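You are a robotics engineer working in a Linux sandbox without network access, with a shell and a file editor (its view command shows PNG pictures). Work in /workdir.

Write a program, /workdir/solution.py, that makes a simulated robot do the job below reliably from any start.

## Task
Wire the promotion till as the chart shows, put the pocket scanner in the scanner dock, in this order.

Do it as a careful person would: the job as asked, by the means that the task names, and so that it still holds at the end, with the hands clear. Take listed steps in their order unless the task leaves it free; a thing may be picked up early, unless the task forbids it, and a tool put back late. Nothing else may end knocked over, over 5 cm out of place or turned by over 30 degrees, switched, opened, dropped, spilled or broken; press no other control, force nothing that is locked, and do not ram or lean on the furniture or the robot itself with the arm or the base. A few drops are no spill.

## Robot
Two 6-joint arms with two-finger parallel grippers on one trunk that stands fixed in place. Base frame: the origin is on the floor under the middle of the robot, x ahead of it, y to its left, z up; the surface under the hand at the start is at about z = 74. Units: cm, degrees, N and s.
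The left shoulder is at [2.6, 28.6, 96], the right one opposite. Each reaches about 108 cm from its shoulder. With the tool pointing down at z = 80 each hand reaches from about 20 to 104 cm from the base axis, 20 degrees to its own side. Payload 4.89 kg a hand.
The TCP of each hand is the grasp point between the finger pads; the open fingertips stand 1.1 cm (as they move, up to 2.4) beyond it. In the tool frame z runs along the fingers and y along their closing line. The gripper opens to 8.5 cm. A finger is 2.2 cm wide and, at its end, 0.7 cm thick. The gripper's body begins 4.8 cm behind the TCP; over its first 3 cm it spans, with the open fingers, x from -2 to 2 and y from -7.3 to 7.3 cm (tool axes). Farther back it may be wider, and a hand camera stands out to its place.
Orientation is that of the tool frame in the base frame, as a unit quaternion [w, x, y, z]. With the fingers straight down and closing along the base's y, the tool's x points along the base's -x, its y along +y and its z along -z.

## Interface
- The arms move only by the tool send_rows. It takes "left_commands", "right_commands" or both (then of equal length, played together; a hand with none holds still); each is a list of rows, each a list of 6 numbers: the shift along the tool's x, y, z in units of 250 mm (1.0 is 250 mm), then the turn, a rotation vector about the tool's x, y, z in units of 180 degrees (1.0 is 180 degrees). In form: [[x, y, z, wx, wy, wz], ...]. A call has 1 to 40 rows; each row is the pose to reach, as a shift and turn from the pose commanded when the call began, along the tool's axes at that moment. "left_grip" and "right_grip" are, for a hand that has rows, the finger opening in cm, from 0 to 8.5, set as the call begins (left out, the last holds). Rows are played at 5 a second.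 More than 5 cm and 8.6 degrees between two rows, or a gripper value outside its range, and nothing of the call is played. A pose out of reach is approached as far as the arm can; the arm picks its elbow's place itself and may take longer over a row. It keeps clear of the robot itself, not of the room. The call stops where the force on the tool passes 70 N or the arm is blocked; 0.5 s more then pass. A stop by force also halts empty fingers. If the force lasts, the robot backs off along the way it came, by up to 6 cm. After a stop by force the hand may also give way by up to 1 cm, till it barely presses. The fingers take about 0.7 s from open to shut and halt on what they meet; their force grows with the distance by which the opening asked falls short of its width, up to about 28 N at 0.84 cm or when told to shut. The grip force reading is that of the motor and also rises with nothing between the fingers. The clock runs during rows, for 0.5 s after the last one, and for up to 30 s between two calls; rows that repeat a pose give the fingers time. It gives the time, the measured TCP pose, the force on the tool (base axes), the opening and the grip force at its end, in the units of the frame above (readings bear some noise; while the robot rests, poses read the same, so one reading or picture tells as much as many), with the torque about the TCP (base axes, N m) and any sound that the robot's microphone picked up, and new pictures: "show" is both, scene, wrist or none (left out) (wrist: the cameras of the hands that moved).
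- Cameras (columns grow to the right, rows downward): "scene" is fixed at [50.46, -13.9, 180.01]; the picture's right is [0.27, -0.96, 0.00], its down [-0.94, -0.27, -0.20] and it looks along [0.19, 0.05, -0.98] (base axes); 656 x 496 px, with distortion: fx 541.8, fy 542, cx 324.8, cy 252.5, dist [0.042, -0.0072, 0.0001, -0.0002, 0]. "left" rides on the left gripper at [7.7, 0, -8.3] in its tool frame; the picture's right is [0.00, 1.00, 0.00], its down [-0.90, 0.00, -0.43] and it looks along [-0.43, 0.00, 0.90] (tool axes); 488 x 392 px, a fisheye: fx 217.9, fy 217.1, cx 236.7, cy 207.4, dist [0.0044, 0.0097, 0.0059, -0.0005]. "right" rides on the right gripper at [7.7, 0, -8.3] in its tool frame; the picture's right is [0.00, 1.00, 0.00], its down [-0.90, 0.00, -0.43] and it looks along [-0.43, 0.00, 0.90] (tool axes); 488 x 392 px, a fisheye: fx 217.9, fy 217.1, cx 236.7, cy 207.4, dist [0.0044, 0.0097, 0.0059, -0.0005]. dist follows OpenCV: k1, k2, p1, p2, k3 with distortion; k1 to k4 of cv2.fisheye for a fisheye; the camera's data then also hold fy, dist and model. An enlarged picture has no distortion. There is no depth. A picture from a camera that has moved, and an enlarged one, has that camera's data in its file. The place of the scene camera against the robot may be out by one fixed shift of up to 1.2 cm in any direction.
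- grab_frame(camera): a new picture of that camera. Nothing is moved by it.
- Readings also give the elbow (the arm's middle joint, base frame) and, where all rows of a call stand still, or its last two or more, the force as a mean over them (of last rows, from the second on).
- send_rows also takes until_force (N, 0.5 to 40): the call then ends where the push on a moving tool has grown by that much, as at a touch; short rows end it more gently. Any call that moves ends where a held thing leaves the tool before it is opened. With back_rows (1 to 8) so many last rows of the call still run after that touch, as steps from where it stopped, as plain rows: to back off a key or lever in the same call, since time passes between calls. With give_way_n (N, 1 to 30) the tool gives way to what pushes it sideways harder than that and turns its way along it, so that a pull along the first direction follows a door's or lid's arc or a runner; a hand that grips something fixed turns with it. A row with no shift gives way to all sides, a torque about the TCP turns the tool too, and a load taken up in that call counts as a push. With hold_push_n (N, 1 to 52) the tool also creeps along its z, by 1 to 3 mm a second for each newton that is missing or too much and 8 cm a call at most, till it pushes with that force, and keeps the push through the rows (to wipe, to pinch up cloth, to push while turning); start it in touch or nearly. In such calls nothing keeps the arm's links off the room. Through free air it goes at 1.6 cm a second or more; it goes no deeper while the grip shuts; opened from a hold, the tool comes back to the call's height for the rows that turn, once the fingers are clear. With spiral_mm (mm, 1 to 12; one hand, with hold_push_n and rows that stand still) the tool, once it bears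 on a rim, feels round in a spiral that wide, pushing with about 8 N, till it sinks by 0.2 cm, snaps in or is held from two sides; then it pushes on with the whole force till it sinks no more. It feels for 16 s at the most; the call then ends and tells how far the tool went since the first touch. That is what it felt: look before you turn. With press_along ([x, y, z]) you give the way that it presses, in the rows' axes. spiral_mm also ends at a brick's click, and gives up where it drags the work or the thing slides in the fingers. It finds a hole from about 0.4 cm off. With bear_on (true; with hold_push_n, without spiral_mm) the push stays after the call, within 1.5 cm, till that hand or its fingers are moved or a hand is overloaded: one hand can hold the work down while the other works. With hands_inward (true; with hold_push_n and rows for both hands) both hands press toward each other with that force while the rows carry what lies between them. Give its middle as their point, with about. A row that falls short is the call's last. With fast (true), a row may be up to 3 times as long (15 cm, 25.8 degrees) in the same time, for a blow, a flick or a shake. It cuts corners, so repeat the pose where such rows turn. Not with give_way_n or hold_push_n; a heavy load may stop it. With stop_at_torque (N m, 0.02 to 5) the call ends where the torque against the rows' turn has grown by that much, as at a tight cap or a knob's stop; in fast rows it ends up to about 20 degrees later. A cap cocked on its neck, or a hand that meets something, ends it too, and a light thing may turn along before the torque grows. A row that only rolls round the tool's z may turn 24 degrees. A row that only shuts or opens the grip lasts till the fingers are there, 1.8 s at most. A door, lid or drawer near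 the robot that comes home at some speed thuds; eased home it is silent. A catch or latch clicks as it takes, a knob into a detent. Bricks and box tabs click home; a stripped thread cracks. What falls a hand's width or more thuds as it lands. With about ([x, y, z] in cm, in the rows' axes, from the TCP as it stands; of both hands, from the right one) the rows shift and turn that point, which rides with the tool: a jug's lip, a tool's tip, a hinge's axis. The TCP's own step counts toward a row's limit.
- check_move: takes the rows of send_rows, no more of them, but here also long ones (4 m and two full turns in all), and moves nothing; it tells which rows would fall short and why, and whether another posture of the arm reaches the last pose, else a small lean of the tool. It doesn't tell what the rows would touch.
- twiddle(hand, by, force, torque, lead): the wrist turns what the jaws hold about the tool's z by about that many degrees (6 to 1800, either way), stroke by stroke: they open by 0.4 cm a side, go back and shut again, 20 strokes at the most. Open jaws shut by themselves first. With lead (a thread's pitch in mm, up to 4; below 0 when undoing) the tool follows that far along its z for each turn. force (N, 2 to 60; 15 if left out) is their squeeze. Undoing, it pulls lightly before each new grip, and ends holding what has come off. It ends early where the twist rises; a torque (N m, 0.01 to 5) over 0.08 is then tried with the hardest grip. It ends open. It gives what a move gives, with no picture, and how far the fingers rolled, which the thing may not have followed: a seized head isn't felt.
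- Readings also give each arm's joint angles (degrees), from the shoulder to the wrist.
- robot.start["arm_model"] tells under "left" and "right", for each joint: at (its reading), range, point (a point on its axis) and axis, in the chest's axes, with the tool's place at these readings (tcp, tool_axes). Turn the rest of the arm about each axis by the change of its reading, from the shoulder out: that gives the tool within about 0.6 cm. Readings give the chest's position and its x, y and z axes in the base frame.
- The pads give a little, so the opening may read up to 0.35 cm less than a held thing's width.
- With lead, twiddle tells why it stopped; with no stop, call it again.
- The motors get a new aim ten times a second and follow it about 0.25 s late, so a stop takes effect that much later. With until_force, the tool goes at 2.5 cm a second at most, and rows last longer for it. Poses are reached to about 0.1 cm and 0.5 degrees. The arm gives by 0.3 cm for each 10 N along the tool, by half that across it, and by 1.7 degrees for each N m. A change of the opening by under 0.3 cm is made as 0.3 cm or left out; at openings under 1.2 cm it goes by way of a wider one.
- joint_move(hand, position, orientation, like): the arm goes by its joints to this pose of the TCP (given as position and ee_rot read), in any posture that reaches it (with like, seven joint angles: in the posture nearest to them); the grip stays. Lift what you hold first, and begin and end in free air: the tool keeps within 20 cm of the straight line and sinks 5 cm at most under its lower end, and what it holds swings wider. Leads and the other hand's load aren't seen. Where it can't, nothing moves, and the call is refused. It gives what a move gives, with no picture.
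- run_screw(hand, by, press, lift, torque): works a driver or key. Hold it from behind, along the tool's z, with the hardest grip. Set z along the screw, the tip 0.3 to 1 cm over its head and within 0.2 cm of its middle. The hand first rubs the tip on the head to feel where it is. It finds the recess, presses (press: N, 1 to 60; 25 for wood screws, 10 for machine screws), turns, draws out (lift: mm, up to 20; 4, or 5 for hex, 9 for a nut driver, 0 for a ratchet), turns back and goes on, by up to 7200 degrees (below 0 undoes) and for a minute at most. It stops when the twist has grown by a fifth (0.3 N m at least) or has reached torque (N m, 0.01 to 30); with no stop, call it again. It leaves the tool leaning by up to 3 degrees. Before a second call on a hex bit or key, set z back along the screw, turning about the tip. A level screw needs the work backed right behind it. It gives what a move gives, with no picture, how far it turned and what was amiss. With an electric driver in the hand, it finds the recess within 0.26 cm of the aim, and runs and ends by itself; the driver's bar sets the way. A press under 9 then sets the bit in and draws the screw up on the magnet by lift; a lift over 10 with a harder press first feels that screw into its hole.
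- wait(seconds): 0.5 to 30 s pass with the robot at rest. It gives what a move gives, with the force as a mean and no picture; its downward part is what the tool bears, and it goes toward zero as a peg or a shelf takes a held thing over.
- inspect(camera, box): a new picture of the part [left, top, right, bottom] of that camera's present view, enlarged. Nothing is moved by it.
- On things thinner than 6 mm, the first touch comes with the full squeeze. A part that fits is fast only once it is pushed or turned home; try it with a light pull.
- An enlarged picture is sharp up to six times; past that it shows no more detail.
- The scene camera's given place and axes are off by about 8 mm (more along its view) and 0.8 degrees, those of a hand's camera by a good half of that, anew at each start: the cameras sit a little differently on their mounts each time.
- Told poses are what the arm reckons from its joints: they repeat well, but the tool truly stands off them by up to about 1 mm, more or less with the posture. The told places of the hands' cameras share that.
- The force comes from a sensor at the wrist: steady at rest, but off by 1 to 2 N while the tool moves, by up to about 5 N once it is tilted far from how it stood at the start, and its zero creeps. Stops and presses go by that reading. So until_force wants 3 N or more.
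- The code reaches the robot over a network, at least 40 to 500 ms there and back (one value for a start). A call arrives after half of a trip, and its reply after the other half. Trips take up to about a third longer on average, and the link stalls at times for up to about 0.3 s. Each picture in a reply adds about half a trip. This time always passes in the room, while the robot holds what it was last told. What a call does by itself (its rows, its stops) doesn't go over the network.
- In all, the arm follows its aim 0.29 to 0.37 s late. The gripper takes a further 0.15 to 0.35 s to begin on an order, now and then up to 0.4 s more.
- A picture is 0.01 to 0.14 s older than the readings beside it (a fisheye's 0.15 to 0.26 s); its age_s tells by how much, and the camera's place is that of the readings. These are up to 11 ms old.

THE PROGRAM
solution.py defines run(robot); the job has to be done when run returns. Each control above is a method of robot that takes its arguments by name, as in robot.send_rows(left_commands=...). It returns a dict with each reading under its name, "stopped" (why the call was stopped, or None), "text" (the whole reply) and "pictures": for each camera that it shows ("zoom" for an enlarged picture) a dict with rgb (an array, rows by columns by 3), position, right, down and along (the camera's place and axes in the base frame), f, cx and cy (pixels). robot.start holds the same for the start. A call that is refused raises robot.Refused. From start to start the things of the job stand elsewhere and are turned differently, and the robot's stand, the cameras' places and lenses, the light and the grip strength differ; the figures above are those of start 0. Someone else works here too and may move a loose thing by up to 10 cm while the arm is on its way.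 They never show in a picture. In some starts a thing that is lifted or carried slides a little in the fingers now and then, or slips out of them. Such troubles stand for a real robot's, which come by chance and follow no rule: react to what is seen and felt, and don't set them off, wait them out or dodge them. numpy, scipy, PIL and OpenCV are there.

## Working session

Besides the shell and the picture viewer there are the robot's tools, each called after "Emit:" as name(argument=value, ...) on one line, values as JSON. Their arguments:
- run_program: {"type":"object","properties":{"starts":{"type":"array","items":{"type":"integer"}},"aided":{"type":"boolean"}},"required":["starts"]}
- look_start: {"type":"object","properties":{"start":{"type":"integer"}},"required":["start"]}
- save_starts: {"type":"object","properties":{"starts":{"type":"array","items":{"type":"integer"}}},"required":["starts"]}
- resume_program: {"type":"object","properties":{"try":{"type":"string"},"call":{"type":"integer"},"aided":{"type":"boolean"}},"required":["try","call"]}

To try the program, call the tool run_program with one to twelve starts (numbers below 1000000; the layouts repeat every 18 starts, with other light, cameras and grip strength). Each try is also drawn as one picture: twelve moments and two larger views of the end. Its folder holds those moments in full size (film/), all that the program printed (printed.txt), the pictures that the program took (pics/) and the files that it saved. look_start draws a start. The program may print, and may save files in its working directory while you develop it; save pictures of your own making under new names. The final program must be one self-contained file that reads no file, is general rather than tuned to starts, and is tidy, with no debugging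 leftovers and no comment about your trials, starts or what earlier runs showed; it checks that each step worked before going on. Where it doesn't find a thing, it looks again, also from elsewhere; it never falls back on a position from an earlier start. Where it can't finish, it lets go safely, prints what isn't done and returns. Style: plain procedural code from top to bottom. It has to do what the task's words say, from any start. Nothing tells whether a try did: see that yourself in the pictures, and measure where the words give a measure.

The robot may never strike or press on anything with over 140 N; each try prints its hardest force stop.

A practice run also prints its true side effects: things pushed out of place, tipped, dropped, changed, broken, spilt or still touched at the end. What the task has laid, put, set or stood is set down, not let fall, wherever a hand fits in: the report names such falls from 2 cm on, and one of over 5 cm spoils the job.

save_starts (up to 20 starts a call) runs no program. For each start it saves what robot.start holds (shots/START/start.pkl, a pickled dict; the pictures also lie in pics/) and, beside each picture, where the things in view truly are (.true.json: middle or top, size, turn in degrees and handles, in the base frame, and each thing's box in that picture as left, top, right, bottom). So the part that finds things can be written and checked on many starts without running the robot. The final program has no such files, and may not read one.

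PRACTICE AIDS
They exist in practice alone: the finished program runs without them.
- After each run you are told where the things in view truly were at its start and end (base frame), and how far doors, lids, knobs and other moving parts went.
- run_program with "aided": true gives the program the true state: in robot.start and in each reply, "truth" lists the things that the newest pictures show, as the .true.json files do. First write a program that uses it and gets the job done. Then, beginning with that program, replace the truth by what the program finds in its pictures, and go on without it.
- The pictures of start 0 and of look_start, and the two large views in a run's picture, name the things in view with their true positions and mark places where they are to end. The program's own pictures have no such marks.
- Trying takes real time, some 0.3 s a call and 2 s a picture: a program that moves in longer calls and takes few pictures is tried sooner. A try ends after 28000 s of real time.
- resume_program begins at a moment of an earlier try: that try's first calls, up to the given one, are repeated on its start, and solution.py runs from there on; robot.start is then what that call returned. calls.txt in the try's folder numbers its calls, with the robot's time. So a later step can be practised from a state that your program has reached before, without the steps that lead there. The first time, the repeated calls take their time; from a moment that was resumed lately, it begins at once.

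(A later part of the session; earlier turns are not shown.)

```bash
cd /workdir; sed -n 330,700p solution.py
```

```text
        return np.minimum(green, blue) - red - 0.5 * np.abs(blue - green)
    return blue - red


def likeness(picture, colour):
    """From 0 to 1: whether each pixel shows a thing of that colour, whatever its shading."""
    colours = cv2.GaussianBlur(picture["colours"], (0, 0), 0.7 if "model" in picture else 1.2)
    low, high = {"yellow": (0.07, 0.18), "blue": (0.10, 0.20), "green": (0.03, 0.10), "red": (0.10, 0.22),
                 "teal": (0.03, 0.07), "white": (0.015, 0.045)}[colour]
    share = strength(colours, colour) / (colours.sum(axis=2) + 0.15)
    like = np.clip((share - low) / (high - low), 0, 1)
    if colour == "white":
        like *= np.clip((colours.min(axis=2) - 0.3) / 0.2, 0, 1) * np.clip((0.16 - share) / 0.04, 0, 1)
    return like.astype(np.float32)


def covered_by(picture, boxes):
    """Which pixels the boxes cover."""
    mask = np.zeros(picture["colours"].shape[:2], np.uint8)
    faces = np.array([p for p in itertools.product(np.linspace(-1, 1, 5), repeat=3) if np.abs(p).max() == 1])
    for (centre, axes), half in boxes:
        pixels = project(picture, centre + (faces * (half + 0.15)) @ axes.T)
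        cv2.fillConvexPoly(mask, cv2.convexHull(np.int32(np.round(pixels))), 1)
    return mask > 0


def trace(picture, score, like, pose, edge, reach):
    """Looks across a model's edge points for where the score falls most steeply.

    Returns the points that were seen, the pixels where they were, and the edges' normals there.
    """
    points, outward, along = edge
    world = pose[0] + points @ pose[1].T
    pixels = project(picture, world)
    tangent = unit(project(picture, world + 0.01 * along @ pose[1].T) - pixels)
    normal = tangent[:, ::-1] * (1, -1)
    normal *= np.sign(np.sum(normal * (project(picture, world + 0.01 * outward @ pose[1].T) - pixels),
                             axis=1, keepdims=True))
    margin = 4
    span = max(3, int(reach * picture["f"] / np.linalg.norm(pose[0] - picture["pose"][0])))
    steps = np.arange(-span - margin, span + margin + 1)
    lines = [pixels[:, None] + steps[:, None] * normal[:, None] + k * tangent[:, None] for k in (-3, -1, 1, 3)]
    fall = -gaussian_filter1d(np.mean([sample(score, line) for line in lines], axis=0), 1.3, axis=1, order=1)
    merit = fall[:, margin:-margin]
    if like is not None:
        inside = np.mean([sample(like, line) for line in lines], axis=0)
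        merit = merit * (0.1 + inside[:, :-2 * margin]) * (1.1 - inside[:, 2 * margin:])
    rows, best = np.arange(len(points)), merit.argmax(axis=1) + margin
    for _ in range(2):
        best = np.clip(best + np.argmax([fall[rows, best + k] for k in (-1, 0, 1)], axis=0) - 1, 1, len(steps) - 2)
    before, peak, after = (fall[rows, best + k] for k in (-1, 0, 1))
    offset = steps[best] + np.clip(0.5 * (after - before) / np.maximum(2 * peak - before - after, 1e-9), -1, 1)
    height, width = score.shape
    seen = ((peak > 0.2 * np.percentile(peak, 75)) & (np.abs(offset) < span + 0.5)
            & np.all((pixels > span) & (pixels < (width - span, height - span)), axis=1))
    return points[seen], (pixels + offset[:, None] * normal)[seen], normal[seen]


def misfit(picture, pose, traced):
    """By how many pixels the traced edge points miss the model at that pose."""
    points, pixels, normal = traced
    return np.sum((project(picture, pose[0] + points @ pose[1].T) - pixels) * normal, axis=1)


def outline(half, rounding, eye):
    """Points on the silhouette of a rounded box seen from `eye`, in the box's own frame."""
    corners = CORNERS * (half - rounding)
    view = unit(-eye)
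    right = unit(np.cross(view, (0.3, 0.9, 0.1)))
    rays = corners - eye
    flat = np.stack([rays @ right, rays @ np.cross(view, right)], axis=1) / (rays @ view)[:, None]
    ring = corners[cv2.convexHull(np.float32(1000 * flat), returnPoints=False).ravel()]
    ends = np.roll(ring, -1, axis=0)
    normals = unit(np.cross(ring - eye, ends - eye))
    normals *= np.sign(np.sum(normals * ring, axis=1, keepdims=True))
    points, outward = [], []
    for start, end, normal, next_normal in zip(ring, ends, normals, np.roll(normals, -1, axis=0)):
        count = int(np.linalg.norm(end - start) / (half.max() / 14)) + 1
        points += [start + (end - start) * (k + 0.5) / count for k in range(count)] + [end, end]
        outward += [normal] * count + [unit(2 * normal + next_normal), unit(normal + 2 * next_normal)]
    outward = np.array(outward)
    points = np.array(points) + rounding * outward
    return points, outward, unit(np.cross(outward, points - eye))


def edges_of(colour, eye):
    """The scanner's silhouette, or a plug's without the stretch that its boot and cable cover."""
    if colour == "teal":
        return outline(SCANNER_HALF, SCANNER_ROUNDING, eye)
    edge = outline(PLUG_HALF, PLUG_ROUNDING, eye)
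    points = edge[0]
    boot = np.outer(np.linspace(-PLUG_HALF[0], -PLUG_HALF[0] - 1.6, 12), (1, 0, 0))
    clear = np.linalg.norm(np.cross(unit(points - eye)[:, None], boot - eye), axis=2).min(axis=1) > 0.44
    if colour == "white":    # its pin may look as white as its body
        clear &= (points[:, 0] < PLUG_HALF[0] - 0.3) | (np.abs(points[:, 1]) > 0.56)
    return tuple(part[clear] for part in edge)


def edge_images(picture, colour):
    """A score that falls at the edge of a thing of that colour, and where its inside is."""
    score, inside = strength(picture["colours"], colour), likeness(picture, colour)
    if colour == "white":
        score = score + 0.2 * np.minimum(picture["colours"][..., 2], 0.45)
    if colour == "teal":
        inside = np.maximum(inside, likeness(picture, "red"))    # the scanner's window
    return score, inside


def fit_thing(pictures, colour, expected, spread, starts, reaches):
    """Fits the silhouette of a plug or the scanner to the pictures.

    Each start is a change to the expected pose; the edges are sought within each of the
    reaches in turn. Returns the best pose and the share of its outline that was confirmed.
    The size is left a little free, as light and blur make a thing look larger or smaller.
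    """
    images = [edge_images(p, colour) for p in pictures]
    best_pose, best_share = expected, 0.0
    for start in starts:
        change = np.array([*start, 0], float)
        for reach in reaches:
            pose = nudged(expected, change[:6])
            edges = [edges_of(colour, seen_from(pose, p["pose"])[0]) for p in pictures]
            traces = [trace(p, *image, (pose[0], pose[1] * (1 + change[6])), edge, reach)
                      for p, image, edge in zip(pictures, images, edges)]

            def errors(x):
                position, axes = nudged(expected, x[:6])
                return np.concatenate([misfit(p, (position, axes * (1 + x[6])), t) for p, t in zip(pictures, traces)])
            change = solve(lambda x: errors(x) / max(1.0, 12 * reach), change, np.array([*spread, 0.012]))
        share = np.sum(np.exp(-(errors(change) / 2.5) ** 2)) / sum(len(edge[0]) for edge in edges)
        if share > best_share:
            best_pose, best_share = nudged(expected, change[:6]), share
    return best_pose, best_share


def along_sight(eye, pose, direction, distance):
    """The pose slid along the line of sight till it has come that far in the given direction."""
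    sight = pose[0] - eye
    return pose[0] + sight * distance / (sight @ direction), pose[1]


def resting(picture, pose, half, rounding):
    """Settles a box that was seen just above or below the counter onto it."""
    height = pose[0][2] - np.abs(pose[1][2]) @ (half - rounding) - rounding - COUNTER_Z
    return along_sight(picture["pose"][0], pose, UP, -height) if height < 0.2 else pose


# ---------------------------------------------------------------- sockets

def frame_matches(picture, xs, ys, zs):
    """How well a socket's frame matches at each x, y and z, and its contrast in colour there."""
    cell = ys[1] - ys[0]
    pad = np.ceil((FRAME_HALF + FRAME_BAND) / cell).astype(int)
    y, z = np.meshgrid(*[(np.arange(8 * k + 4) - 4 * k - 1.5) * cell / 4 for k in pad], indexing="ij")
    off_band = np.abs(np.maximum(np.abs(y) - FRAME_HALF[0], np.abs(z) - FRAME_HALF[1]) + FRAME_BAND / 2)
    band, window = (cv2.resize(np.float32(off_band < width), None, fx=0.25, fy=0.25, interpolation=cv2.INTER_AREA)
                    for width in (FRAME_BAND / 2, FRAME_BAND * 1.5))
    window /= window.sum()
    band -= np.sum(band * window)
    kernel = band * window / np.sqrt(np.sum(band ** 2 * window))
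    y, z = np.meshgrid(ys[0] + cell * np.arange(-pad[0], len(ys) + pad[0]),
                       zs[0] + cell * np.arange(-pad[1], len(zs) + pad[1]), indexing="ij")
    matches, contrasts = [], []
    for x in xs:
        flat = sample(picture["colours"], project(picture, np.stack([np.full_like(y, x), y, z], axis=-1)))
        contrast, mean, square = (cv2.filter2D(image, -1, k)[pad[0]:-pad[0], pad[1]:-pad[1]]
                                  for image, k in ((flat, kernel), (flat, window), (flat ** 2, window)))
        variance = np.maximum(square - mean ** 2, 0).sum(axis=2)
        matches.append(np.linalg.norm(contrast, axis=2) / np.sqrt(variance + 0.03 ** 2))
        contrasts.append(contrast)
    return np.array(matches), np.array(contrasts)


def frame_colour(contrast):
    """The colour of a frame that differs from its housing by this red, green and blue, or None."""
    apart, colour = min((np.linalg.norm(unit(contrast) - usual), name) for name, usual in FRAME_CONTRASTS)
    return colour if apart < 0.25 else None


def frames_in(picture):
    """The likely frames in a picture of the row of devices: (match, colour, position)."""
    xs = np.arange(70, 105, 0.8)
    ys = picture["pose"][0][1] + np.arange(-22, 22, 0.1)
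    matches, contrasts = frame_matches(picture, xs, ys, SOCKET_Z + np.arange(-1.5, 1.55, 0.1))
    found = []
    while matches.max() > 0.42:
        i, j, k = np.unravel_index(matches.argmax(), matches.shape)
        found.append((matches[i, j, k], frame_colour(contrasts[i, j, k]), np.array([xs[i], ys[j], SOCKET_Z])))
        matches[np.ix_(np.abs(xs - xs[i]) < 5, np.abs(ys - ys[j]) < 3)] = 0
    return found


def row_of(frames):
    """The x of the row in which the clearest frames lie."""
    return np.median([position[0] for _, _, position in sorted(frames, key=lambda frame: -frame[0])[:12]])


def name_sockets(frames):
    """Sorts frames into the chart's ten sockets; there are none if one is missing."""
    chosen = []
    for _, colour, (x, y, z) in sorted(frames, key=lambda frame: -frame[0]):
        if abs(x - row_of(frames)) < 3.5 and all(abs(y - other[1]) > 2.8 for _, other in chosen):
            chosen.append((colour, np.array([row_of(frames), y, z])))
    pairs = [[position for name, position in chosen if name == colour][:2] for colour, _, _ in CHART]
    if min(map(len, pairs)) < 2:
        return []
    till_y = np.median([position[1] for pair in pairs for position in pair])
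    sockets = []
    for (colour, label, device), pair in zip(CHART, pairs):
        on_till, on_device = sorted(pair, key=lambda position: abs(position[1] - till_y))
        for name, housing, position in ((f"the till's {label} socket", "till", on_till),
                                        (f"the {device}", device, on_device)):
            sockets.append({"colour": colour, "name": name, "device": housing,
                            "pose": (position, np.eye(3)), "wired": False, "misses": 0})
    return sockets


def find_sockets(job):
    """Looks along the row of devices, and again from other places till all sockets are seen."""
    frames = []
    for back, aside in ((20, 0), (13, 8), (18, -8), (11, 3)):
        x = (row_of(frames) if frames else 84) - back
        for y in np.array([-2, -20, -38, 12, 32, 52]) + aside:
            hand = hand_for((x, y))
            if travel(job, hand, (np.array([x, y, TRAVEL_Z]), tool_axes(35)), opening=8.5):
                ahead = placed(tool_pose(job, hand), (CAMERA_PLACE + 30 * CAMERA_AXES[:, 2], np.eye(3)))[0]
                frames += [frame for frame in frames_in(close_view(job, hand, ahead + 2 * UP, 14)) if frame[1]]
        job["sockets"] = name_sockets(frames)
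        if job["sockets"]:
            return True
    return False


def frame_edges():
    """Points on the outer and inner edges of a frame's band, in the socket's own frame."""
    points, outward, along = [], [], []
    for axis, side, inset in itertools.product((0, 1), (-1, 1), (0, 1)):
        normal, tangent = side * np.eye(3)[1 + axis], np.eye(3)[2 - axis]
        for distance in np.linspace(-1, 1, 14) * (FRAME_HALF[1 - axis] - 0.35):
            points.append(normal * (FRAME_HALF[axis] - inset * FRAME_BAND) + tangent * distance)
            outward.append(normal * (1 - 2 * inset))
            along.append(tangent)
    return np.array(points), np.array(outward), np.array(along)


def fit_frame(picture, socket):
    """The socket's pose and its traced frame in a close picture, or None if it isn't clear."""
    x, y, z = socket["pose"][0]
    xs, ys, zs = x + np.arange(-1.8, 1.9, 0.3), y + np.arange(-1.2, 1.2, 0.05), z + np.arange(-1.6, 1.6, 0.05)
    matches, contrasts = frame_matches(picture, xs, ys, zs)
    i, j, k = np.unravel_index(matches.argmax(), matches.shape)
    score = (picture["colours"] @ unit(contrasts[i, j, k])).astype(np.float32)
    expected, edge = (np.array([xs[i], ys[j], zs[k]]), np.eye(3)), frame_edges()
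    change = np.zeros(6)
    for reach in (0.12, 0.08, 0.05):
        traced = trace(picture, score, None, nudged(expected, change), edge, reach)
        change = solve(lambda x: misfit(picture, nudged(expected, x), traced), change,
                       np.array([1, 1, 1, 0.1, 0.1, 2]))
    pose = nudged(expected, change)
    if np.sum(np.abs(misfit(picture, pose, traced)) < 1.5) < 0.55 * len(edge[0]):
        return None
    return pose, traced


def calibrate(job, hand, sockets):
    """Finds how the camera sits on the hand, from several views of one socket's frame."""
    for socket in sockets:
        views = []
        for distance, lean, yaw in ((23, 15, 0), (23, 15, 40), (34, 40, 25), (34, 15, 0), (34, 40, -25), (23, 15, -40)):
            goal = aim(socket["pose"][0], distance, lean, yaw)
            if move(job, hand, goal) if views else travel(job, hand, goal, opening=8.5):
                picture = close_view(job, hand, socket["pose"][0], 4.2)
                fitted = fit_frame(picture, socket)
                if fitted:
                    views.append((picture, fitted[1]))
        if len(views) < 5:
            continue

        def errors(x):
            pose = nudged(socket["pose"], x[6:])
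            return np.concatenate([misfit({**p, "pose": nudged(p["pose"], x[:6])}, pose, t) for p, t in views])
        change = np.zeros(12)
        for pixel in (20, 4):
            change = solve(lambda x: errors(x) / pixel, change,
                           np.array([0.6, 0.6, 0.6, 0.8, 0.8, 0.8, 3, 3, 0.02, 0.02, 0.02, 3]))
        if np.median(np.abs(errors(change))) < 3:
            job["mounting"][hand] = change[:6]
            return True
    return False


def measure_socket(job, hand, socket):
    """Takes a close look at a socket, with the hand held as it will be for plugging."""
    for distance, lean, yaw in ((20, 20, 0), (22, 30, 20), (22, 30, -20)):
        if travel(job, hand, aim(socket["pose"][0], distance, lean, yaw), opening=6.0):
            picture = close_view(job, hand, socket["pose"][0], 3.6)
            fitted = fit_frame(picture, socket)
            if fitted:
                position, axes = along_sight(picture["pose"][0], fitted[0], UP, SOCKET_Z - fitted[0][0][2])
                socket["pose"] = position, turn(z=angles(axes)[2])
                return True
    return False


def seat(socket, out=0.0):
    """The pose of a plug's body when it is that far from home."""
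    return placed(socket["pose"], (np.array([-PLUG_HALF[0] - out, 0, 0]), np.eye(3)))


# ---------------------------------------------------------------- plugs

def plug_template(yaw, cell):
    """Weights that favour a body with a boot behind it and nothing of that colour round it."""
    offsets = cell * np.arange(-int(3.3 / cell), int(3.3 / cell) + 1)
    x, y, _ = np.moveaxis(grid(offsets, offsets, 0.0) @ turn(z=yaw), -1, 0)
    y = np.abs(y)
    body = (np.abs(x) < PLUG_HALF[0] - 0.1) & (y < PLUG_HALF[1] - 0.1)
    boot = (x < -PLUG_HALF[0] - 0.3) & (x > -3.0) & (y < 0.2)
    beside = (np.abs(x) < PLUG_HALF[0]) & (y > 1.15) & (y < 1.6)
    behind = (x < -PLUG_HALF[0] - 0.5) & (x > -2.8) & (y > 0.6) & (y < 1.3)
    return np.float32(0.75 * body / body.sum() + 0.25 * boot / boot.sum()
                      - 0.6 * beside / beside.sum() - 0.3 * behind / behind.sum())


def bridged(flat, cables):
    """The likeness of a thing, with the gaps filled where cables of other colours lie across it."""
    closed = cv2.morphologyEx(flat, cv2.MORPH_CLOSE, cv2.getStructuringElement(cv2.MORPH_ELLIPSE, (11, 11)))
    return np.maximum(flat, np.minimum(closed, cv2.dilate(cables, np.ones((5, 5)))))


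def plugs_in(job, picture, colour, least, mistaken):
    """The rough poses of the loose plugs of a colour in a view from above, the clearest first."""
    cell = 0.12
    row = [socket["pose"][0][1] for socket in job["sockets"]]
    xs = row_x(job) + np.arange(-27, 8, cell)
    ys = picture["pose"][0][1] + np.arange(-24, 24, cell)
    pixels = project(picture, grid(xs, ys, COUNTER_Z + 0.75))
    flat = sample(likeness(picture, colour) * ~covered_by(picture, obstacles(job)), pixels)
    if least < CLEAR_MATCH:
        others = [likeness(picture, other) for other, _, _ in CHART if other != colour]
        flat = bridged(flat, sample(np.max(others, axis=0), pixels))
    yaws = np.arange(-180, 180, 7.5)
    matches = np.array([cv2.filter2D(flat, -1, plug_template(yaw, cell)) for yaw in yaws])
    x, y = np.meshgrid(xs, ys, indexing="ij")
    matches *= (x > row_x(job) - COUNTER_FRONT) & (y > min(row) - 16) & (y < max(row) + 16)
    for position in mistaken:
        matches *= np.hypot(x - position[0], y - position[1]) > 2.0
    plugs = []
    while matches.max() > least and len(plugs) < 2:
        k, i, j = np.unravel_index(matches.argmax(), matches.shape)
        plugs.append((np.array([xs[i], ys[j], COUNTER_Z + PLUG_HALF[2]]), turn(z=yaws[k])))
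        matches *= np.hypot(x - xs[i], y - ys[j]) > 3.2
    return plugs


def row_x(job):
    return np.median([socket["pose"][0][0] for socket in job["sockets"]])


def find_plug(job, hand, socket, other, mistaken=()):
    """Looks for the end of the lead that lies on this socket's side; None if it isn't seen.

    What lies at the mistaken places is passed over.
    """
    y = socket["pose"][0][1]
    side = np.sign(y - other["pose"][0][1])
    for back, aside, least in ((4, 0, CLEAR_MATCH), (10, -12, CLEAR_MATCH), (10, 12, CLEAR_MATCH),
                               (16, 0, 0.75), (0, 5, 0.7), (6, -6, 0.6)):
        if travel(job, hand, (np.array([row_x(job) - back, y + side * aside, 94.0]), tool_axes(10)), opening=8.5):
            plugs = plugs_in(job, wide_view(job, hand), socket["colour"], least, mistaken)
            if other["wired"] and plugs:
```

```bash
cd /workdir; sed -n 700,1314p solution.py | cut -c1-125 | head -330
```

```text
            if other["wired"] and plugs:
                return plugs[0]
            if len(plugs) == 2 or plugs and side * (plugs[0][0][1] - (y + other["pose"][0][1]) / 2) > 0:
                return max(plugs, key=lambda plug: side * plug[0][1])
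    return None


def fit_lying_plug(job, hand, colour, rough):
    """The plug's exact pose from a close picture, or None if it isn't there."""
    picture = close_view(job, hand, rough[0], 3.6)
    roll, _, yaw = angles(rough[1])
    level = rough[0], turn(z=yaw)
    spread, reaches = (1, 1, 0.15, 30, 3, 20), (0.6, 0.3, 0.12, 0.06)
    plug, share = fit_thing([picture], colour, level, spread, [(0, 0, 0, roll, 0, 0)], reaches)
    if share < 0.9:
        starts = [(0, 0, 0.2, roll, 0, 0) for roll in (-60, -30, 30, 60, 90)]
        starts += [(x, 0, 0, 0, 0, yaw) for x in (-0.6, 0.6) for yaw in (-15, 15)]
        other = fit_thing([picture], colour, level, spread, starts, reaches)
        if other[1] > share + 0.05:
            plug, share = other
    # An inner edge is easily taken for an end, so the ends are sought once more from nearby.
    roll, _, yaw = angles(plug[1])
    other = fit_thing([picture], colour, (plug[0], turn(z=yaw)), spread,
                      [(x, 0, 0, roll, 0, 0) for x in np.arange(-0.8, 0.5, 0.2)], (0.1, 0.06, 0.06))
    if other[1] > share + 0.02:
        plug, share = other
    return resting(picture, plug, PLUG_HALF, PLUG_ROUNDING) if share > 0.6 else None


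def plug_grasp(plug, lean):
    """The tool pose that takes the plug square by its sides, as low as the counter allows."""
    roll, pitch, yaw = angles(plug[1])
    axes = turn(np.clip((roll + 45) % 90 - 45, -15, 15), np.clip(pitch, -10, 10), yaw) @ tool_axes(lean)
    return off_the_counter((plug[0] - 0.3 * plug[1][:, 0] - axes[:, 2] * (FINGER_REACH - 0.25), axes), PLUG_OPENING)


def choose_grasp(job, hand, plug):
    """The grasp whose lean keeps the gripper off the devices while it takes the plug, or None."""
    boxes = obstacles(job)
    best, most_room = None, -0.3
    for lean in (15, 25, 35):
        grasp = plug_grasp(plug, lean)
        room = min(clearance(boxes, raised(grasp, height), PLUG_OPENING) for height in (0, 2, 4, 6, 9))
        if most_room < min(room, 0.6) and reachable(job, hand, raised(grasp, 9)):
            best, most_room = grasp, room
    return best


def lower_onto(job, hand, goal, tolerance):
    """Lowers the fingers gently to the goal. True unless they came to rest on something."""
    move(job, hand, raised(goal, 1.6), 1.0)
    move(job, hand, goal, 0.4, until_force=5)
    return tool_pose(job, hand)[0][2] < goal[0][2] + tolerance


def sidle_up(job, hand, grasp):
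    """Comes along the plug to the grasp from where the fingers find room. True if they got there."""
    ahead = np.cross(grasp[1][:, 1], UP)
    for distance in (-2.4, 2.4, -4.0, -5.5):
        move(job, hand, raised(tool_pose(job, hand), 1.2), 1.0)
        entry = grasp[0] + distance * ahead, grasp[1]
        if clearance(obstacles(job), entry, PLUG_OPENING) > 0.3 and lower_onto(job, hand, entry, 0.55):
            level = max(0.0, tool_pose(job, hand)[0][2] - grasp[0][2])
            return move(job, hand, raised(grasp, level), 0.3, until_force=12)
    return False


def grip_plug(job, hand, plug, any_roll):
    """Shuts the fingers on the plug. Returns its pose in the tool frame, or None."""
    if abs(set_fingers(job, hand, 0) - 2 * PLUG_HALF[1]) > (0.55 if any_roll else 0.15):
        set_fingers(job, hand, PLUG_OPENING)
        return None
    position, axes = seen_from(tool_pose(job, hand), plug)
    roll = np.degrees(np.arctan2(-axes[1, 2], axes[1, 1]))
    return position * (1, 0, 1), axes @ turn(x=45 - (roll + 45) % 90)


def hover_over_plug(job, hand, colour, plug):
    """Brings the fingers just above the plug, looking twice. Returns its exact pose, or None."""
    for height in (9.0, 3.0):
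        grasp = choose_grasp(job, hand, plug)
        if grasp is None:
            return None
        hover = raised(grasp, height)
        if not (travel(job, hand, hover, PLUG_OPENING) if height > 5 else move(job, hand, hover, 2.0)):
            return None
        plug = fit_lying_plug(job, hand, colour, plug)
        if plug is None:
            return None
    return plug


def pick_plug(job, hand, colour, plug):
    """Takes the plug from the counter. Returns its pose in the tool frame, or None."""
    grasp = choose_grasp(job, hand, plug)
    if grasp and (lower_onto(job, hand, grasp, 0.3) or sidle_up(job, hand, grasp)):
        return grip_plug(job, hand, plug, colour == ROUND_PIN)
    return None


def fit_held_plug(job, hand, colour, held):
    """Sees how the plug now sits in the fingers: its pose in the tool frame, and the share confirmed."""
    tool = tool_pose(job, hand)
    heading = unit(held[1][:, 0] * (1, 0, 1))
    width = np.array([0.0, 1.0, 0.0])
    square = placed(tool, (held[0] * (1, 0, 1), np.array([heading, width, np.cross(heading, width)]).T))
    gap = finger_gap(job, hand)
    rolls = [0] if abs(gap - 1.6) < 0.08 else [90, -90] if gap < 1.3 else [-60, -25, 25, 60]
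    spread = (0.3, 0.05, 0.2, 0.1, 4, 0.1) if rolls == [0] else (0.3, 0.05, 0.2, 60, 4, 0.1)
    picture = close_view(job, hand, square[0], 2.7)
    plug, share = fit_thing([picture], colour, square, spread,
                            [(0, 0, 0, roll, 0, 0) for roll in rolls], (0.5, 0.25, 0.12, 0.06))
    if share < 0.45:
        starts = [(x, 0, 0, roll, pitch, 0) for roll in rolls for x in (-0.9, 0, 0.9) for pitch in (-15, 0, 15)]
        plug, share = fit_thing([picture], colour, square, spread, starts, (0.5, 0.25, 0.12, 0.06))
    return seen_from(tool, plug), share


def has_slid(held, seen):
    """Whether the plug's front is seen higher or lower in the picture than where it was taken."""
    before, now = (position + axes[:, 0] * PLUG_HALF[0] - CAMERA_PLACE for position, axes in (held, seen))
    return abs(np.degrees(np.arctan2(now[0], now[2]) - np.arctan2(before[0], before[2]))) > 1.2


def plugging_pose(socket, held, out):
    """The tool pose that holds the plug in line with the socket, that far from home.

    After each miss the aim lies a little to another side.
    """
    goal = nudged(seat(socket, out), np.array([0, *AIMS[socket["misses"] % len(AIMS)], 0, 0, 0]))
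    if socket["colour"] == ROUND_PIN:
        sideways = held[1][1]
        goal = goal[0], goal[1] @ turn(x=-np.degrees(np.arctan2(sideways[2], sideways[1])))
    return tool_for(goal, held)


def carry_plug(job, hand, socket, held):
    """Brings the held plug before the socket. Returns how it then sits in the fingers, or None."""
    here = tool_pose(job, hand)
    lifted = raised(here, max(SOCKET_Z - placed(here, held)[0][2], 1.0))
    ready = plugging_pose(socket, held, PIN_LENGTH[socket["colour"]] + 2.2)
    behind = plugging_pose(socket, held, 6.0)
    if clearance(obstacles(job), plugging_pose(socket, held, 0), finger_gap(job, hand)) < -0.5:
        return None
    path = [lifted, ready]
    low, high = sorted((lifted[0][1], ready[0][1]))
    if high - low > 1.5:
        back = np.array([min(lifted[0][0], behind[0][0]), *lifted[0][1:]]), lifted[1]
        crosses_lead = any(other["wired"] and low < other["pose"][0][1] < high for other in job["sockets"])
        path = [raised(pose, 2.5 * crosses_lead) for pose in (lifted, back, behind)] + [ready]
    if not all(move(job, hand, goal, 1.5) and holding(job, hand) for goal in path):
        return None
    seen, share = fit_held_plug(job, hand, socket["colour"], held)
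    if share < 0.35:
        return held
    # A slide that is seen clearly is believed at once, a doubtful one after a miss; each miss swaps the two.
    if has_slid(held, seen) and (share > 0.56) == (socket["misses"] % 2 == 0):
        return seen
    # Across the fingers the plug is taken as seen, so that it shares the camera's error with the socket.
    return held[0] + (0, np.clip(seen[0][1], -0.15, 0.15), 0), held[1]


def push_home(job, hand, socket, held):
    """Pushes the plug straight into the socket. True if it clicked."""
    move(job, hand, plugging_pose(socket, held, -0.6), 0.1, until_force=24)
    return "snap" in str(job["reply"].get("heard"))


def put_plug_down(job, hand, socket, held):
    """Draws the plug back from the socket and lays it on the counter."""
    here = tool_pose(job, hand)
    out = -seen_from(seat(socket), placed(here, held))[0][0]
    back = here[0] - max(0.0, 5.0 - out) * socket["pose"][1][:, 0], here[1]
    move(job, hand, back, 0.6)
    drop = placed(back, held)[0][2] - COUNTER_Z - PLUG_HALF[2]
    move(job, hand, raised(back, -drop), 0.4, until_force=4)


def let_go_of_plug(job, hand):
    """Opens a little, draws back, and opens wide so that no cable stays caught between the fingers."""
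    set_fingers(job, hand, PLUG_OPENING)
    position, axes = tool_pose(job, hand)
    move(job, hand, (position - 4 * axes[:, 2], axes), 1.5)
    set_fingers(job, hand, 6.0)


def plug_in(job, hand, socket, held):
    """Takes the held plug to the socket and pushes it in; if it doesn't click, lays it down again."""
    now = carry_plug(job, hand, socket, held)
    clicked = False
    if now and move_exactly(job, hand, plugging_pose(socket, now, PIN_LENGTH[socket["colour"]] + 0.5), 0.6):
        clicked = push_home(job, hand, socket, now)
        socket["misses"] += not clicked
    if not clicked and holding(job, hand):
        put_plug_down(job, hand, socket, now or held)
    let_go_of_plug(job, hand)
    return clicked


def push_again(job, hand, socket, out, last_try):
    """Takes hold of a plug that sticks out and pushes it home. If the last try fails, draws it out."""
    plug = seat(socket, out)
    grasp = plug_grasp(plug, 15)
    if travel(job, hand, raised(grasp, 3), PLUG_OPENING + 0.5) and lower_onto(job, hand, grasp, 0.3):
        held = grip_plug(job, hand, plug, True)
        if held and not push_home(job, hand, {**socket, "misses": 0}, held) and last_try:
            put_plug_down(job, hand, socket, held)
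    let_go_of_plug(job, hand)


def sticks_out(job, hand, socket):
    """How far from home the plug in this socket is, at its worse side; None if no plug is seen."""
    rolls = (0, -30, 30, -60, 60, 90) if socket["colour"] == ROUND_PIN else (0,)
    starts = [(-out, 0, 0, roll, 0, 0) for roll in rolls for out in (0, 0.4, 0.8)]
    for lean, yaw in ((15, 0), (20, 25)):
        if travel(job, hand, aim(seat(socket)[0], 20, lean, yaw), opening=6.0):
            plug, share = fit_thing([close_view(job, hand, seat(socket)[0], 3.2)], socket["colour"], seat(socket),
                                    (1, 0.15, 0.03, 60, 2, 4), starts, (0.3, 0.15, 0.06))
            if share > 0.7:
                position, axes = seen_from(seat(socket), plug)
                return PLUG_HALF[1] * abs(axes[1, 0]) - position[0]
    return None


def check_socket(job, socket):
    """Looks whether a plug is home in the socket, and sees to one that is only partly in."""
    hand = hand_for(socket["pose"][0])
    out = sticks_out(job, hand, socket)
    for limit, last_try in zip(HOME_WITHIN, (False, True)):
        if out is not None and out > limit:
            push_again(job, hand, socket, out, last_try)
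            out = sticks_out(job, hand, socket)
    socket["wired"] = out is not None and out <= HOME_WITHIN[1]
    return socket["wired"]


def wire_end(job, socket, other):
    """Plugs one end of a lead into this socket and checks that it is home."""
    hand = hand_for(socket["pose"][0])
    mistaken = []
    for _ in range(5):
        if socket["wired"]:
            break
        measure_socket(job, hand, socket)
        plug = find_plug(job, hand, socket, other, mistaken)
        if plug is None and not mistaken:
            break
        if plug is None:
            mistaken = []
            continue
        exact = hover_over_plug(job, hand, socket["colour"], plug)
        if exact is None:
            mistaken.append(plug[0])
            continue
        held = pick_plug(job, hand, socket["colour"], exact)
        if held:
            plug_in(job, hand, socket, held)
            check_socket(job, socket)


def plan_wiring(job):
    """The leads that are not yet in, each as its two sockets, in a safe order.

    Plugs that lie close to the till come first, then short leads before the long ones that
    will run across them. Of a lead's ends, one that might slide off the counter comes first,
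    else the one nearer its socket.
    """
    leads = list(zip(job["sockets"][0::2], job["sockets"][1::2]))
    ends = [end for lead in leads for end in (lead, lead[::-1]) if not end[0]["wired"]]
    distances = {socket["name"]: 0.0 for socket in job["sockets"]}
    for socket, other in sorted(ends, key=lambda end: end[0]["pose"][0][1]):
        plug = find_plug(job, hand_for(socket["pose"][0]), socket, other)
        distances[socket["name"]] = socket["pose"][0][0] - plug[0][0] if plug else 10.0
    leads.sort(key=lambda lead: (min(distances[lead[0]["name"]], 7.5),
                                 abs(lead[0]["pose"][0][1] - lead[1]["pose"][0][1])))
    return [sorted(lead, key=lambda socket: distances[socket["name"]],
                   reverse=bool(max(distances[socket["name"]] for socket in lead) > 16)) for lead in leads]


def wire_till(job):
    """Wires the leads, then checks every socket and makes good what is amiss."""
    for _ in range(3):
        for first, second in plan_wiring(job):
            wire_end(job, first, second)
            wire_end(job, second, first)
        for socket in sorted(job["sockets"], key=lambda socket: -socket["pose"][0][1]):
            check_socket(job, socket)
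        if all(socket["wired"] for socket in job["sockets"]):
            return True
    return False


# ---------------------------------------------------------------- the scanner

def dock_of(job):
    return next(socket for socket in job["sockets"] if socket["device"] == "scanner dock")


def upright(scanner):
    return scanner[1][2, 2] > 0.9


def spot_scanner(job, x, y):
    """Roughly where the scanner is, as seen from above that place, or None."""
    if not travel(job, "right", (np.array([x, y, 100.0]), tool_axes(15)), opening=8.5):
        return None
    picture = wide_view(job, "right")
    like = likeness(picture, "teal")
    xs, ys = row_x(job) + np.arange(-24, 28, 0.3), dock_of(job)["pose"][0][1] + np.arange(-26, 48, 0.3)
    column = np.mean([cv2.blur(sample(like, project(picture, grid(xs, ys, COUNTER_Z + z))), (9, 9))
                      for z in np.arange(1, 10)], axis=0)
    if column.max() < 0.3:
        return None
    i, j = np.mean(np.nonzero(column > 0.9 * column.max()), axis=1).astype(int)
    return np.array([xs[i], ys[j], COUNTER_Z + SCANNER_HALF[2]])


def fit_scanner(pictures, rough):
    """The pose of the scanner, standing or fallen, and the share of its outline that confirms it."""
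    reaches = (2.0, 1.0, 0.5, 0.2, 0.1)
    fits = [fit_thing(pictures, "teal", (rough, np.eye(3)), (3, 3, 0.1, 0.5, 0.5, 200),
                      [(0, 0, 0, 0, 0, yaw) for yaw in range(-90, 90, 30)], reaches)]
    if fits[0][1] < 0.85:
        middles = [np.argwhere(likeness(picture, "teal") > 0.5)[:, ::-1] for picture in pictures]
        if min(map(len, middles)) == 0:
            return fits[0][0], 0.0
        middle = least_squares(lambda point: np.concatenate(
            [project(p, point) - np.median(pixels, axis=0) for p, pixels in zip(pictures, middles)]), rough).x
        turns = [(0, 0)] + [(90, yaw) for yaw in range(0, 180, 30)] + [(45, yaw) for yaw in range(0, 360, 45)]
        fits += [fit_thing(pictures, "teal", (middle, turn(0, tilt, yaw) @ turn(z=roll)), (2, 2, 2, 30, 30, 30),
```

```bash
cd /workdir; sed -n 1030,1314p solution.py
```

```text
                           [np.zeros(6)], reaches) for tilt, yaw in turns for roll in (0, 90)]
    return max(fits, key=lambda fit: fit[1])


def plainness(job, scanner):
    """Above 0 if the end that the scanner's z points to is seen to be plain, below 0 if it isn't."""
    outward = scanner[1][:, 2]
    end = scanner[0] + SCANNER_HALF[2] * outward
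    for back in (0.2, 0.5, 0.8):
        sight = unit(UP + 0.45 * outward - (back, 0, 0))
        axes = tool_axes(30 * back - 5)
        view = end + 24 * sight - axes @ CAMERA_PLACE, axes
        if sight @ outward > 0.2 and reachable(job, "right", raised(view, 3)) and travel(job, "right", view, 8.5):
            picture = close_view(job, "right", end, 4.0)
            face = grid(np.linspace(-0.25, 0.25, 5), np.linspace(-1.2, 1.2, 15), 0.0) @ scanner[1].T
            colours = sample(picture["colours"], project(picture, end + face))
            return np.percentile(strength(colours, "teal") / (colours.sum(axis=2) + 0.15), 75) - 0.03
    return 0.0


def top_up(job, scanner):
    """The scanner's pose with z toward its top, which is the end with the window."""
    ways = scanner, (scanner[0], scanner[1] @ turn(x=180))
    if any(map(upright, ways)):
        return max(ways, key=upright)
    return min(ways, key=lambda way: plainness(job, way))


def find_scanner(job):
    """Looks for the scanner from up to four places and keeps its pose in the job."""
    x, y, _ = dock_of(job)["pose"][0]
    places = [(x - 8, y + 8), (x - 12, y + 26), (x, y - 8)]
    if job["scanner"] is not None:
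        places.insert(0, (min(job["scanner"][0][0] - 4, x), job["scanner"][0][1]))
    job["scanner"] = None
    for place, lean in zip(places, itertools.cycle((18, 5))):
        rough = spot_scanner(job, *place)
        if rough is None:
            continue
        pictures = [close_view(job, "right", rough, 8.5) for yaw in (-25, 25)
                    if travel(job, "right", aim(rough, 30, lean, yaw))]
        if len(pictures) == 2:
            pose, share = fit_scanner(pictures, rough)
            if share > 0.6:
                job["scanner"] = top_up(job, pose)
                return True
    return False


def scanner_grasp(scanner, quarter, depth, lean):
    """The tool pose that takes the scanner that far from its top, after so many quarter turns round it."""
    axes = scanner[1] @ tool_axes(lean, 90 * quarter)
    return off_the_counter((scanner[0] + scanner[1][:, 2] * (SCANNER_HALF[2] - depth) - 0.5 * axes[:, 2], axes), 6.6)


def choose_scanner_grasp(job, scanner):
    """The quarter turns, depth and lean of the best grasp for which there is room, or None.

    A fallen scanner is best taken at a slant, so that the hand can stand it up. Tight grasps
    and those like one that has failed come last.
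    """
    boxes = obstacles({**job, "scanner": None})
    depths, leans = (3.2, 2.2, 1.4, 0.6), (20, 10, 30)
    if not upright(scanner):
        depths, leans = (2.2, 3.6, 5.0), [lean for lean in range(-130, 131, 10) if abs(lean) > 10]
    choices = []
    for quarter, depth, lean in itertools.product(range(4), depths, leans):
        grasp = scanner_grasp(scanner, quarter, depth, lean)
        yaw = abs(angles(grasp[1] @ TOOL_DOWN)[2])
        opening = 2 * SCANNER_HALF[1 - quarter % 2] + 2
        if yaw > 110 or grasp[1][2, 2] > -0.75 or abs(grasp[1][2, 1]) > 0.45:
            continue
        room = min(clearance(boxes, raised(grasp, height), opening) for height in (0, 1.5, 3))
        failures = sum(np.linalg.norm(grasp[0] - position) < 3 and angle_between(grasp[1], axes) < 25
                       for position, axes in job["failed grasps"])
        cost = (yaw + 120 * (quarter % 2) + 45 * (depth - depths[0]) ** 2 + 3 * abs(abs(lean) - 20)
                + 300 * max(0.0, 0.9 - room) + 300 * failures)
        if room > 0.3:
            choices.append((cost, quarter, depth, lean))
    for _, *choice in sorted(choices):
        if reachable(job, "right", raised(scanner_grasp(scanner, *choice), SCANNER_HOVER)):
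            return choice
    return None


def pick_scanner(job):
    """Takes the scanner by its upper part. Returns its pose in the tool frame, or None."""
    scanner = job["scanner"]
    choice = choose_scanner_grasp(job, scanner)
    if choice is None:
        return None
    quarter = choice[0]
    width = 2 * SCANNER_HALF[1 - quarter % 2]
    if not travel(job, "right", raised(scanner_grasp(scanner, *choice), SCANNER_HOVER), opening=width + 2):
        return None
    picture = close_view(job, "right", scanner[0] + UP, 6.5)
    spread = np.concatenate([np.abs(scanner[1].T) @ (0.5, 0.5, 0.05), np.abs(scanner[1].T) @ (0.1, 0.1, 5)])
    scanner, share = fit_thing([picture], "teal", scanner, spread, [np.zeros(6)], (0.6, 0.3, 0.1))
    if share < 0.45:
        return None
    scanner = resting(picture, scanner, SCANNER_HALF, SCANNER_ROUNDING)
    grasp = scanner_grasp(scanner, *choice)
    if not move(job, "right", grasp, 0.5, until_force=4) or abs(set_fingers(job, "right", 0) - width) > 0.5:
        set_fingers(job, "right", width + 2)
        job["failed grasps"].append(grasp)
        return None
    job["scanner"] = None
    position, axes = seen_from(tool_pose(job, "right"), scanner)
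    return position * (1, 0, 1), axes @ turn(z=180 * (quarter // 2))


def fit_held_scanner(job, held):
    """The scanner's pose in the tool frame: as it was taken, unless it is seen to have slid."""
    tool = tool_pose(job, "right")
    expected = placed(tool, held)
    broad = abs(held[1][1, 1]) > 0.7
    spread = (0.5, 0.05, 1, 0.5, 8, 1) if broad else (0.05, 0.5, 1, 8, 0.5, 1)
    starts = [(0, 0, -slide, tilt * (not broad), tilt * broad, 0) for slide in (0, 1, 2, 3) for tilt in (0, -10, 10)]
    pictures = [close_view(job, "right", expected[0], 6.5)]
    _, unmoved_share = fit_thing(pictures, "teal", expected, spread, [np.zeros(6)], (0.25, 0.1))
    seen, share = fit_thing(pictures, "teal", expected, spread, starts, (0.5, 0.25, 0.1))
    return seen_from(tool, seen) if share > max(0.55, unmoved_share + 0.1) else held


def carry_scanner(job, held, above):
    """Carries the scanner to that pose, in front of the devices if they are in the way."""
    here = tool_pose(job, "right")
    x, y, z = placed(here, held)[0]
    level = max(z, above[0][2])
    path = [raised(here, level - z)]
    if y > above[0][1] + 5 and x < row_x(job):
        lane = min(x, row_x(job) - 6)
        path += [tool_for((np.array([lane, at, level]), above[1]), held) for at in (y, above[0][1])]
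    path.append(tool_for(raised(above, level - above[0][2]), held))
    return all(move(job, "right", pose, 1.2) and holding(job, "right") for pose in path)


def stand_scanner(job, held, foot, rim):
    """Carries the scanner over a rim that high and stands it on `foot`. True if it stands there."""
    goal = raised(foot, SCANNER_HALF[2])
    now = fit_held_scanner(job, held)
    for x, y in ((0, 0), (0, 0), (0.35, 0), (-0.35, 0), (0, 0.35), (0, -0.35)):
        target = goal[0] + (x, y, 0), goal[1]
        arrived = holding(job, "right") and carry_scanner(job, now, raised(target, rim + SLIDE_ROOM))
        if not holding(job, "right"):
            return False
        now = fit_held_scanner(job, held)
        if arrived and move_exactly(job, "right", tool_for(raised(target, rim + 0.5), now), 1.0):
            move(job, "right", tool_for(raised(target, -1.5), now), 0.25, until_force=6)
            if placed(tool_pose(job, "right"), now)[0][2] < goal[0][2] + 1.4:
                job["scanner"] = goal
                return True
            move(job, "right", tool_for(raised(target, rim + SLIDE_ROOM), now), 1.0)
    return False


def either_way(job, foot, held):
    """Of the two ways round that the scanner can stand on `foot`, the one that suits the wrist."""
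    def strain(pose):
        axes = tool_for(pose, held)[1]
        return 2 * angle_between(axes, TOOL_DOWN) + angle_between(axes, tool_pose(job, "right")[1])
    return min((foot, (foot[0], foot[1] @ turn(z=180))), key=strain)


def parking_place(job):
    """Beyond the end of the row and behind it, where no lead and no hand at work comes."""
    return placed(dock_of(job)["pose"], (np.array([10.0, -15.0, COUNTER_Z - SOCKET_Z]), np.eye(3)))


def right_scanner(job, held):
    """Stands a fallen scanner up beside the dock; where the grasp forbids that, lays it there within easy reach."""
    here = tool_pose(job, "right")
    lifted = raised(here, max(2.5, COUNTER_Z + 14 - placed(here, held)[0][2]))
    spot = dock_of(job)["pose"][0] + (-3.0, -13.0, COUNTER_Z - SOCKET_Z)
    standing = [(spot + SCANNER_HALF[2] * UP, turn(z=yaw)) for yaw in range(0, 360, 30)]
    lying = [(spot + SCANNER_HALF[quarter % 2] * UP, turn(0, 90, heading) @ turn(z=90 * quarter))
             for heading in (100, 140, 180, 220, 260) for quarter in range(4)]
    for goals in (standing, lying):
        for down in sorted((tool_for(goal, held) for goal in goals), key=lambda t: angle_between(t[1], lifted[1])):
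            over = raised(down, max(8.0, lifted[0][2] - down[0][2]))
            if (down[1][2, 2] < -0.45 and clearance(obstacles(job), down, 6.6) > 1
                    and reachable(job, "right", lifted, over, down)):
                return all(move(job, "right", pose, 1.2) for pose in (lifted, over, raised(down, 2.0)))
    return False


def park_scanner(job, held):
    """Puts the held scanner down out of the way and lets go of it."""
    if not upright(placed(tool_pose(job, "right"), held)):
        right_scanner(job, held)
        set_down(job, "right")
    elif not stand_scanner(job, held, either_way(job, parking_place(job), held), 0.6):
        set_down(job, "right")
    let_go(job, "right")


def clear_scanner(job):
    """Stands the scanner out of the way of the wiring."""
    for _ in range(5):
        if not find_scanner(job):
            return False
        x, y, _ = job["scanner"][0]
        if x > row_x(job) + 5 and y < parking_place(job)[0][1] + 5:
            return True
        held = pick_scanner(job)
        if held:
            park_scanner(job, held)
    return False


def is_docked(job, floor):
    """Whether the scanner is seen standing on the floor of the dock's pocket."""
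    expected = raised(floor, SCANNER_HALF[2])
    pictures = [close_view(job, "right", expected[0], 7.5) for yaw in (-25, 25)
                if travel(job, "right", aim(expected[0], 28, 18, yaw), opening=8.5)]
    upper_half = raised(expected, 2.0), SCANNER_HALF - (0.3, 0.3, 2.5)
    if not pictures or min(likeness(p, "teal")[covered_by(p, [upper_half])].mean() for p in pictures) < 0.25:
        return False
    seen, share = fit_thing(pictures, "teal", expected, (0.3, 0.3, 0.5, 2, 2, 3), [np.zeros(6)], (0.5, 0.25, 0.1))
    return share > 0.5 and np.linalg.norm(seen[0] - expected[0]) < 0.7


def put_in_pocket(job, held, floor):
    """Stands the held scanner on the pocket's floor, or else puts it down out of the way."""
    scanner, foot = placed(tool_pose(job, "right"), held), either_way(job, floor, held)
    beside = foot[0] + (0, -8.0, COUNTER_Z + SCANNER_HALF[2] + SLIDE_ROOM - foot[0][2]), foot[1]
    if upright(scanner) and scanner[0][1] < beside[0][1] - 2:    # as far as it can, it goes low
        carry_scanner(job, held, beside)
    if upright(scanner) and stand_scanner(job, held, foot, POCKET_DEPTH):
        let_go(job, "right")
    else:
        park_scanner(job, held)


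def dock_scanner(job):
    """Puts the scanner into the dock's pocket and checks that it stands in it."""
    floor = placed(dock_of(job)["pose"], (POCKET_FLOOR, np.eye(3)))
    for _ in range(7):
        held = find_scanner(job) and pick_scanner(job)
        if held:
            put_in_pocket(job, held, floor)
        if is_docked(job, floor):
            return True
    return False


# ---------------------------------------------------------------- the job

def loose_ends(job):
    """What is undone when the work ends early; the scanner is docked only after the wiring."""
    return [f"the {socket['colour']} lead is not in {socket['name']}"
            for socket in job["sockets"] if not socket["wired"]] + ["the scanner is not in its dock"]


def do_job(job):
    """Does the steps in their order. Returns what is left undone."""
    if not find_sockets(job):
        return ["the sockets were not all found, so nothing is wired and the scanner is not docked"]
    for hand in HANDS:
        own = [socket for socket in job["sockets"] if hand_for(socket["pose"][0]) == hand]
        own.sort(key=lambda socket: (socket["colour"] == "white", abs(abs(socket["pose"][0][1]) - 28)))
        calibrate(job, hand, own)
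        for socket in sorted(own, key=lambda socket: socket["pose"][0][1]):
            measure_socket(job, hand, socket)
    clear_scanner(job)
    if not wire_till(job):
        return loose_ends(job)
    return [] if dock_scanner(job) else ["the scanner is not in its dock"]


def run(robot):
    job = {"robot": robot, "reply": robot.start, "sockets": [], "scanner": None, "failed grasps": [],
           "tints": {hand: [] for hand in HANDS}, "mounting": {hand: np.zeros(6) for hand in HANDS}}
    for hand in HANDS:
        develop(job, hand, robot.start["pictures"][hand])
    try:
        undone = do_job(job)
    except robot.Refused as refusal:
        undone = [f"the work broke off, as the robot refused a call ({refusal})", *loose_ends(job)]
        for hand in HANDS:
            set_down(job, hand)
            let_go(job, hand)
    for hand in HANDS:
        rest(job, hand)
    print("Not done: " + "; ".join(undone) + "." if undone else "The till is wired and the scanner is in its dock.")
```

```bash
cd /workdir/runs; for d in 020* 021*; do echo "$d calls=$(wc -l < $d/calls.txt) pics=$(ls $d/pics 2>/dev/null | grep -c png) $(tail -1 $d/calls.txt) | $(cat $d/printed.txt | head -2)"; done; ls 020_start1014; head -30 020_start1014/calls.txt; ls 020_start1014/pics | head -20
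```

```text
020_start1008 calls=520 pics=128 520 1032.5 s send_rows | The till is wired and the scanner is in its dock.
020_start1009 calls=515 pics=128 515 840.9 s send_rows | The till is wired and the scanner is in its dock.
020_start1012 calls=516 pics=129 516 949.7 s send_rows | The till is wired and the scanner is in its dock.
020_start1014 calls=542 pics=140 542 958.0 s send_rows | The till is wired and the scanner is in its dock.
020_start1015 calls=497 pics=122 497 785.4 s send_rows | The till is wired and the scanner is in its dock.
020_start1018 calls=559 pics=135 559 921.4 s send_rows | The till is wired and the scanner is in its dock.
020_start1019 calls=547 pics=135 547 919.4 s send_rows | The till is wired and the scanner is in its dock.
020_start1020 calls=526 pics=128 526 972.6 s send_rows | The till is wired and the scanner is in its dock.
020_start1022 calls=513 pics=128 513 927.6 s send_rows | The till is wired and the scanner is in its dock.
020_start1023 calls=521 pics=128 521 995.6 s send_rows | The till is wired and the scanner is in its dock.
020_start1024 calls=513 pics=128 513 826.0 s send_rows | The till is wired and the scanner is in its dock.
020_start1025 calls=518 pics=128 518 834.8 s send_rows | The till is wired and the scanner is in its dock.
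021_start1999 calls=521 pics=128 521 824.8 s send_rows | The till is wired and the scanner is in its dock.
021_start2000 calls=520 pics=128 520 813.2 s send_rows | The till is wired and the scanner is in its dock.
021_start2001 calls=507 pics=128 507 822.6 s send_rows | The till is wired and the scanner is in its dock.
021_start2003 calls=516 pics=128 516 969.6 s send_rows | The till is wired and the scanner is in its dock.
021_start2006 calls=549 pics=137 549 1069.6 s send_rows | The till is wired and the scanner is in its dock.
021_start2007 calls=515 pics=128 515 960.6 s send_rows | The till is wired and the scanner is in its dock.
021_start2008 calls=541 pics=132 541 882.2 s send_rows | The till is wired and the scanner is in its dock.
021_start2010 calls=531 pics=129 531 949.5 s send_rows | The till is wired and the scanner is in its dock.
021_start2011 calls=551 pics=135 551 886.2 s send_rows | The till is wired and the scanner is in its dock.
021_start2013 calls=515 pics=128 515 870.5 s send_rows | The till is wired and the scanner is in its dock.
021_start2015 calls=517 pics=128 517 916.5 s send_rows | The till is wired and the scanner is in its dock.
021_start2024 calls=515 pics=130 515 845.0 s send_rows | The till is wired and the scanner is in its dock.
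calls.txt
film
film.png
pics
printed.txt
solution.py
1 2.4 s send_rows
2 2.6 s inspect
3 6.2 s send_rows
4 6.4 s inspect
5 9.9 s send_rows
6 10.2 s inspect
7 14.7 s send_rows
8 14.9 s inspect
9 18.5 s send_rows
10 18.7 s inspect
11 22.4 s send_rows
12 22.7 s inspect
13 26.2 s send_rows
14 30.1 s send_rows
15 30.3 s inspect
16 35.0 s send_rows
17 38.5 s send_rows
18 38.7 s inspect
19 42.4 s send_rows
20 42.6 s inspect
21 46.8 s send_rows
22 47.0 s inspect
23 50.5 s send_rows
24 50.7 s inspect
25 54.5 s send_rows
26 54.7 s inspect
27 59.1 s send_rows
28 61.0 s send_rows
29 61.2 s inspect
30 64.1 s send_rows
000_left.json
000_left.png
000_right.json
000_right.png
000_scene.json
000_scene.png
002_zoom.json
002_zoom.png
005_zoom.json
005_zoom.png
007_zoom.json
007_zoom.png
010_zoom.json
010_zoom.png
012_zoom.json
012_zoom.png
015_zoom.json
015_zoom.png
019_zoom.json
019_zoom.png
```

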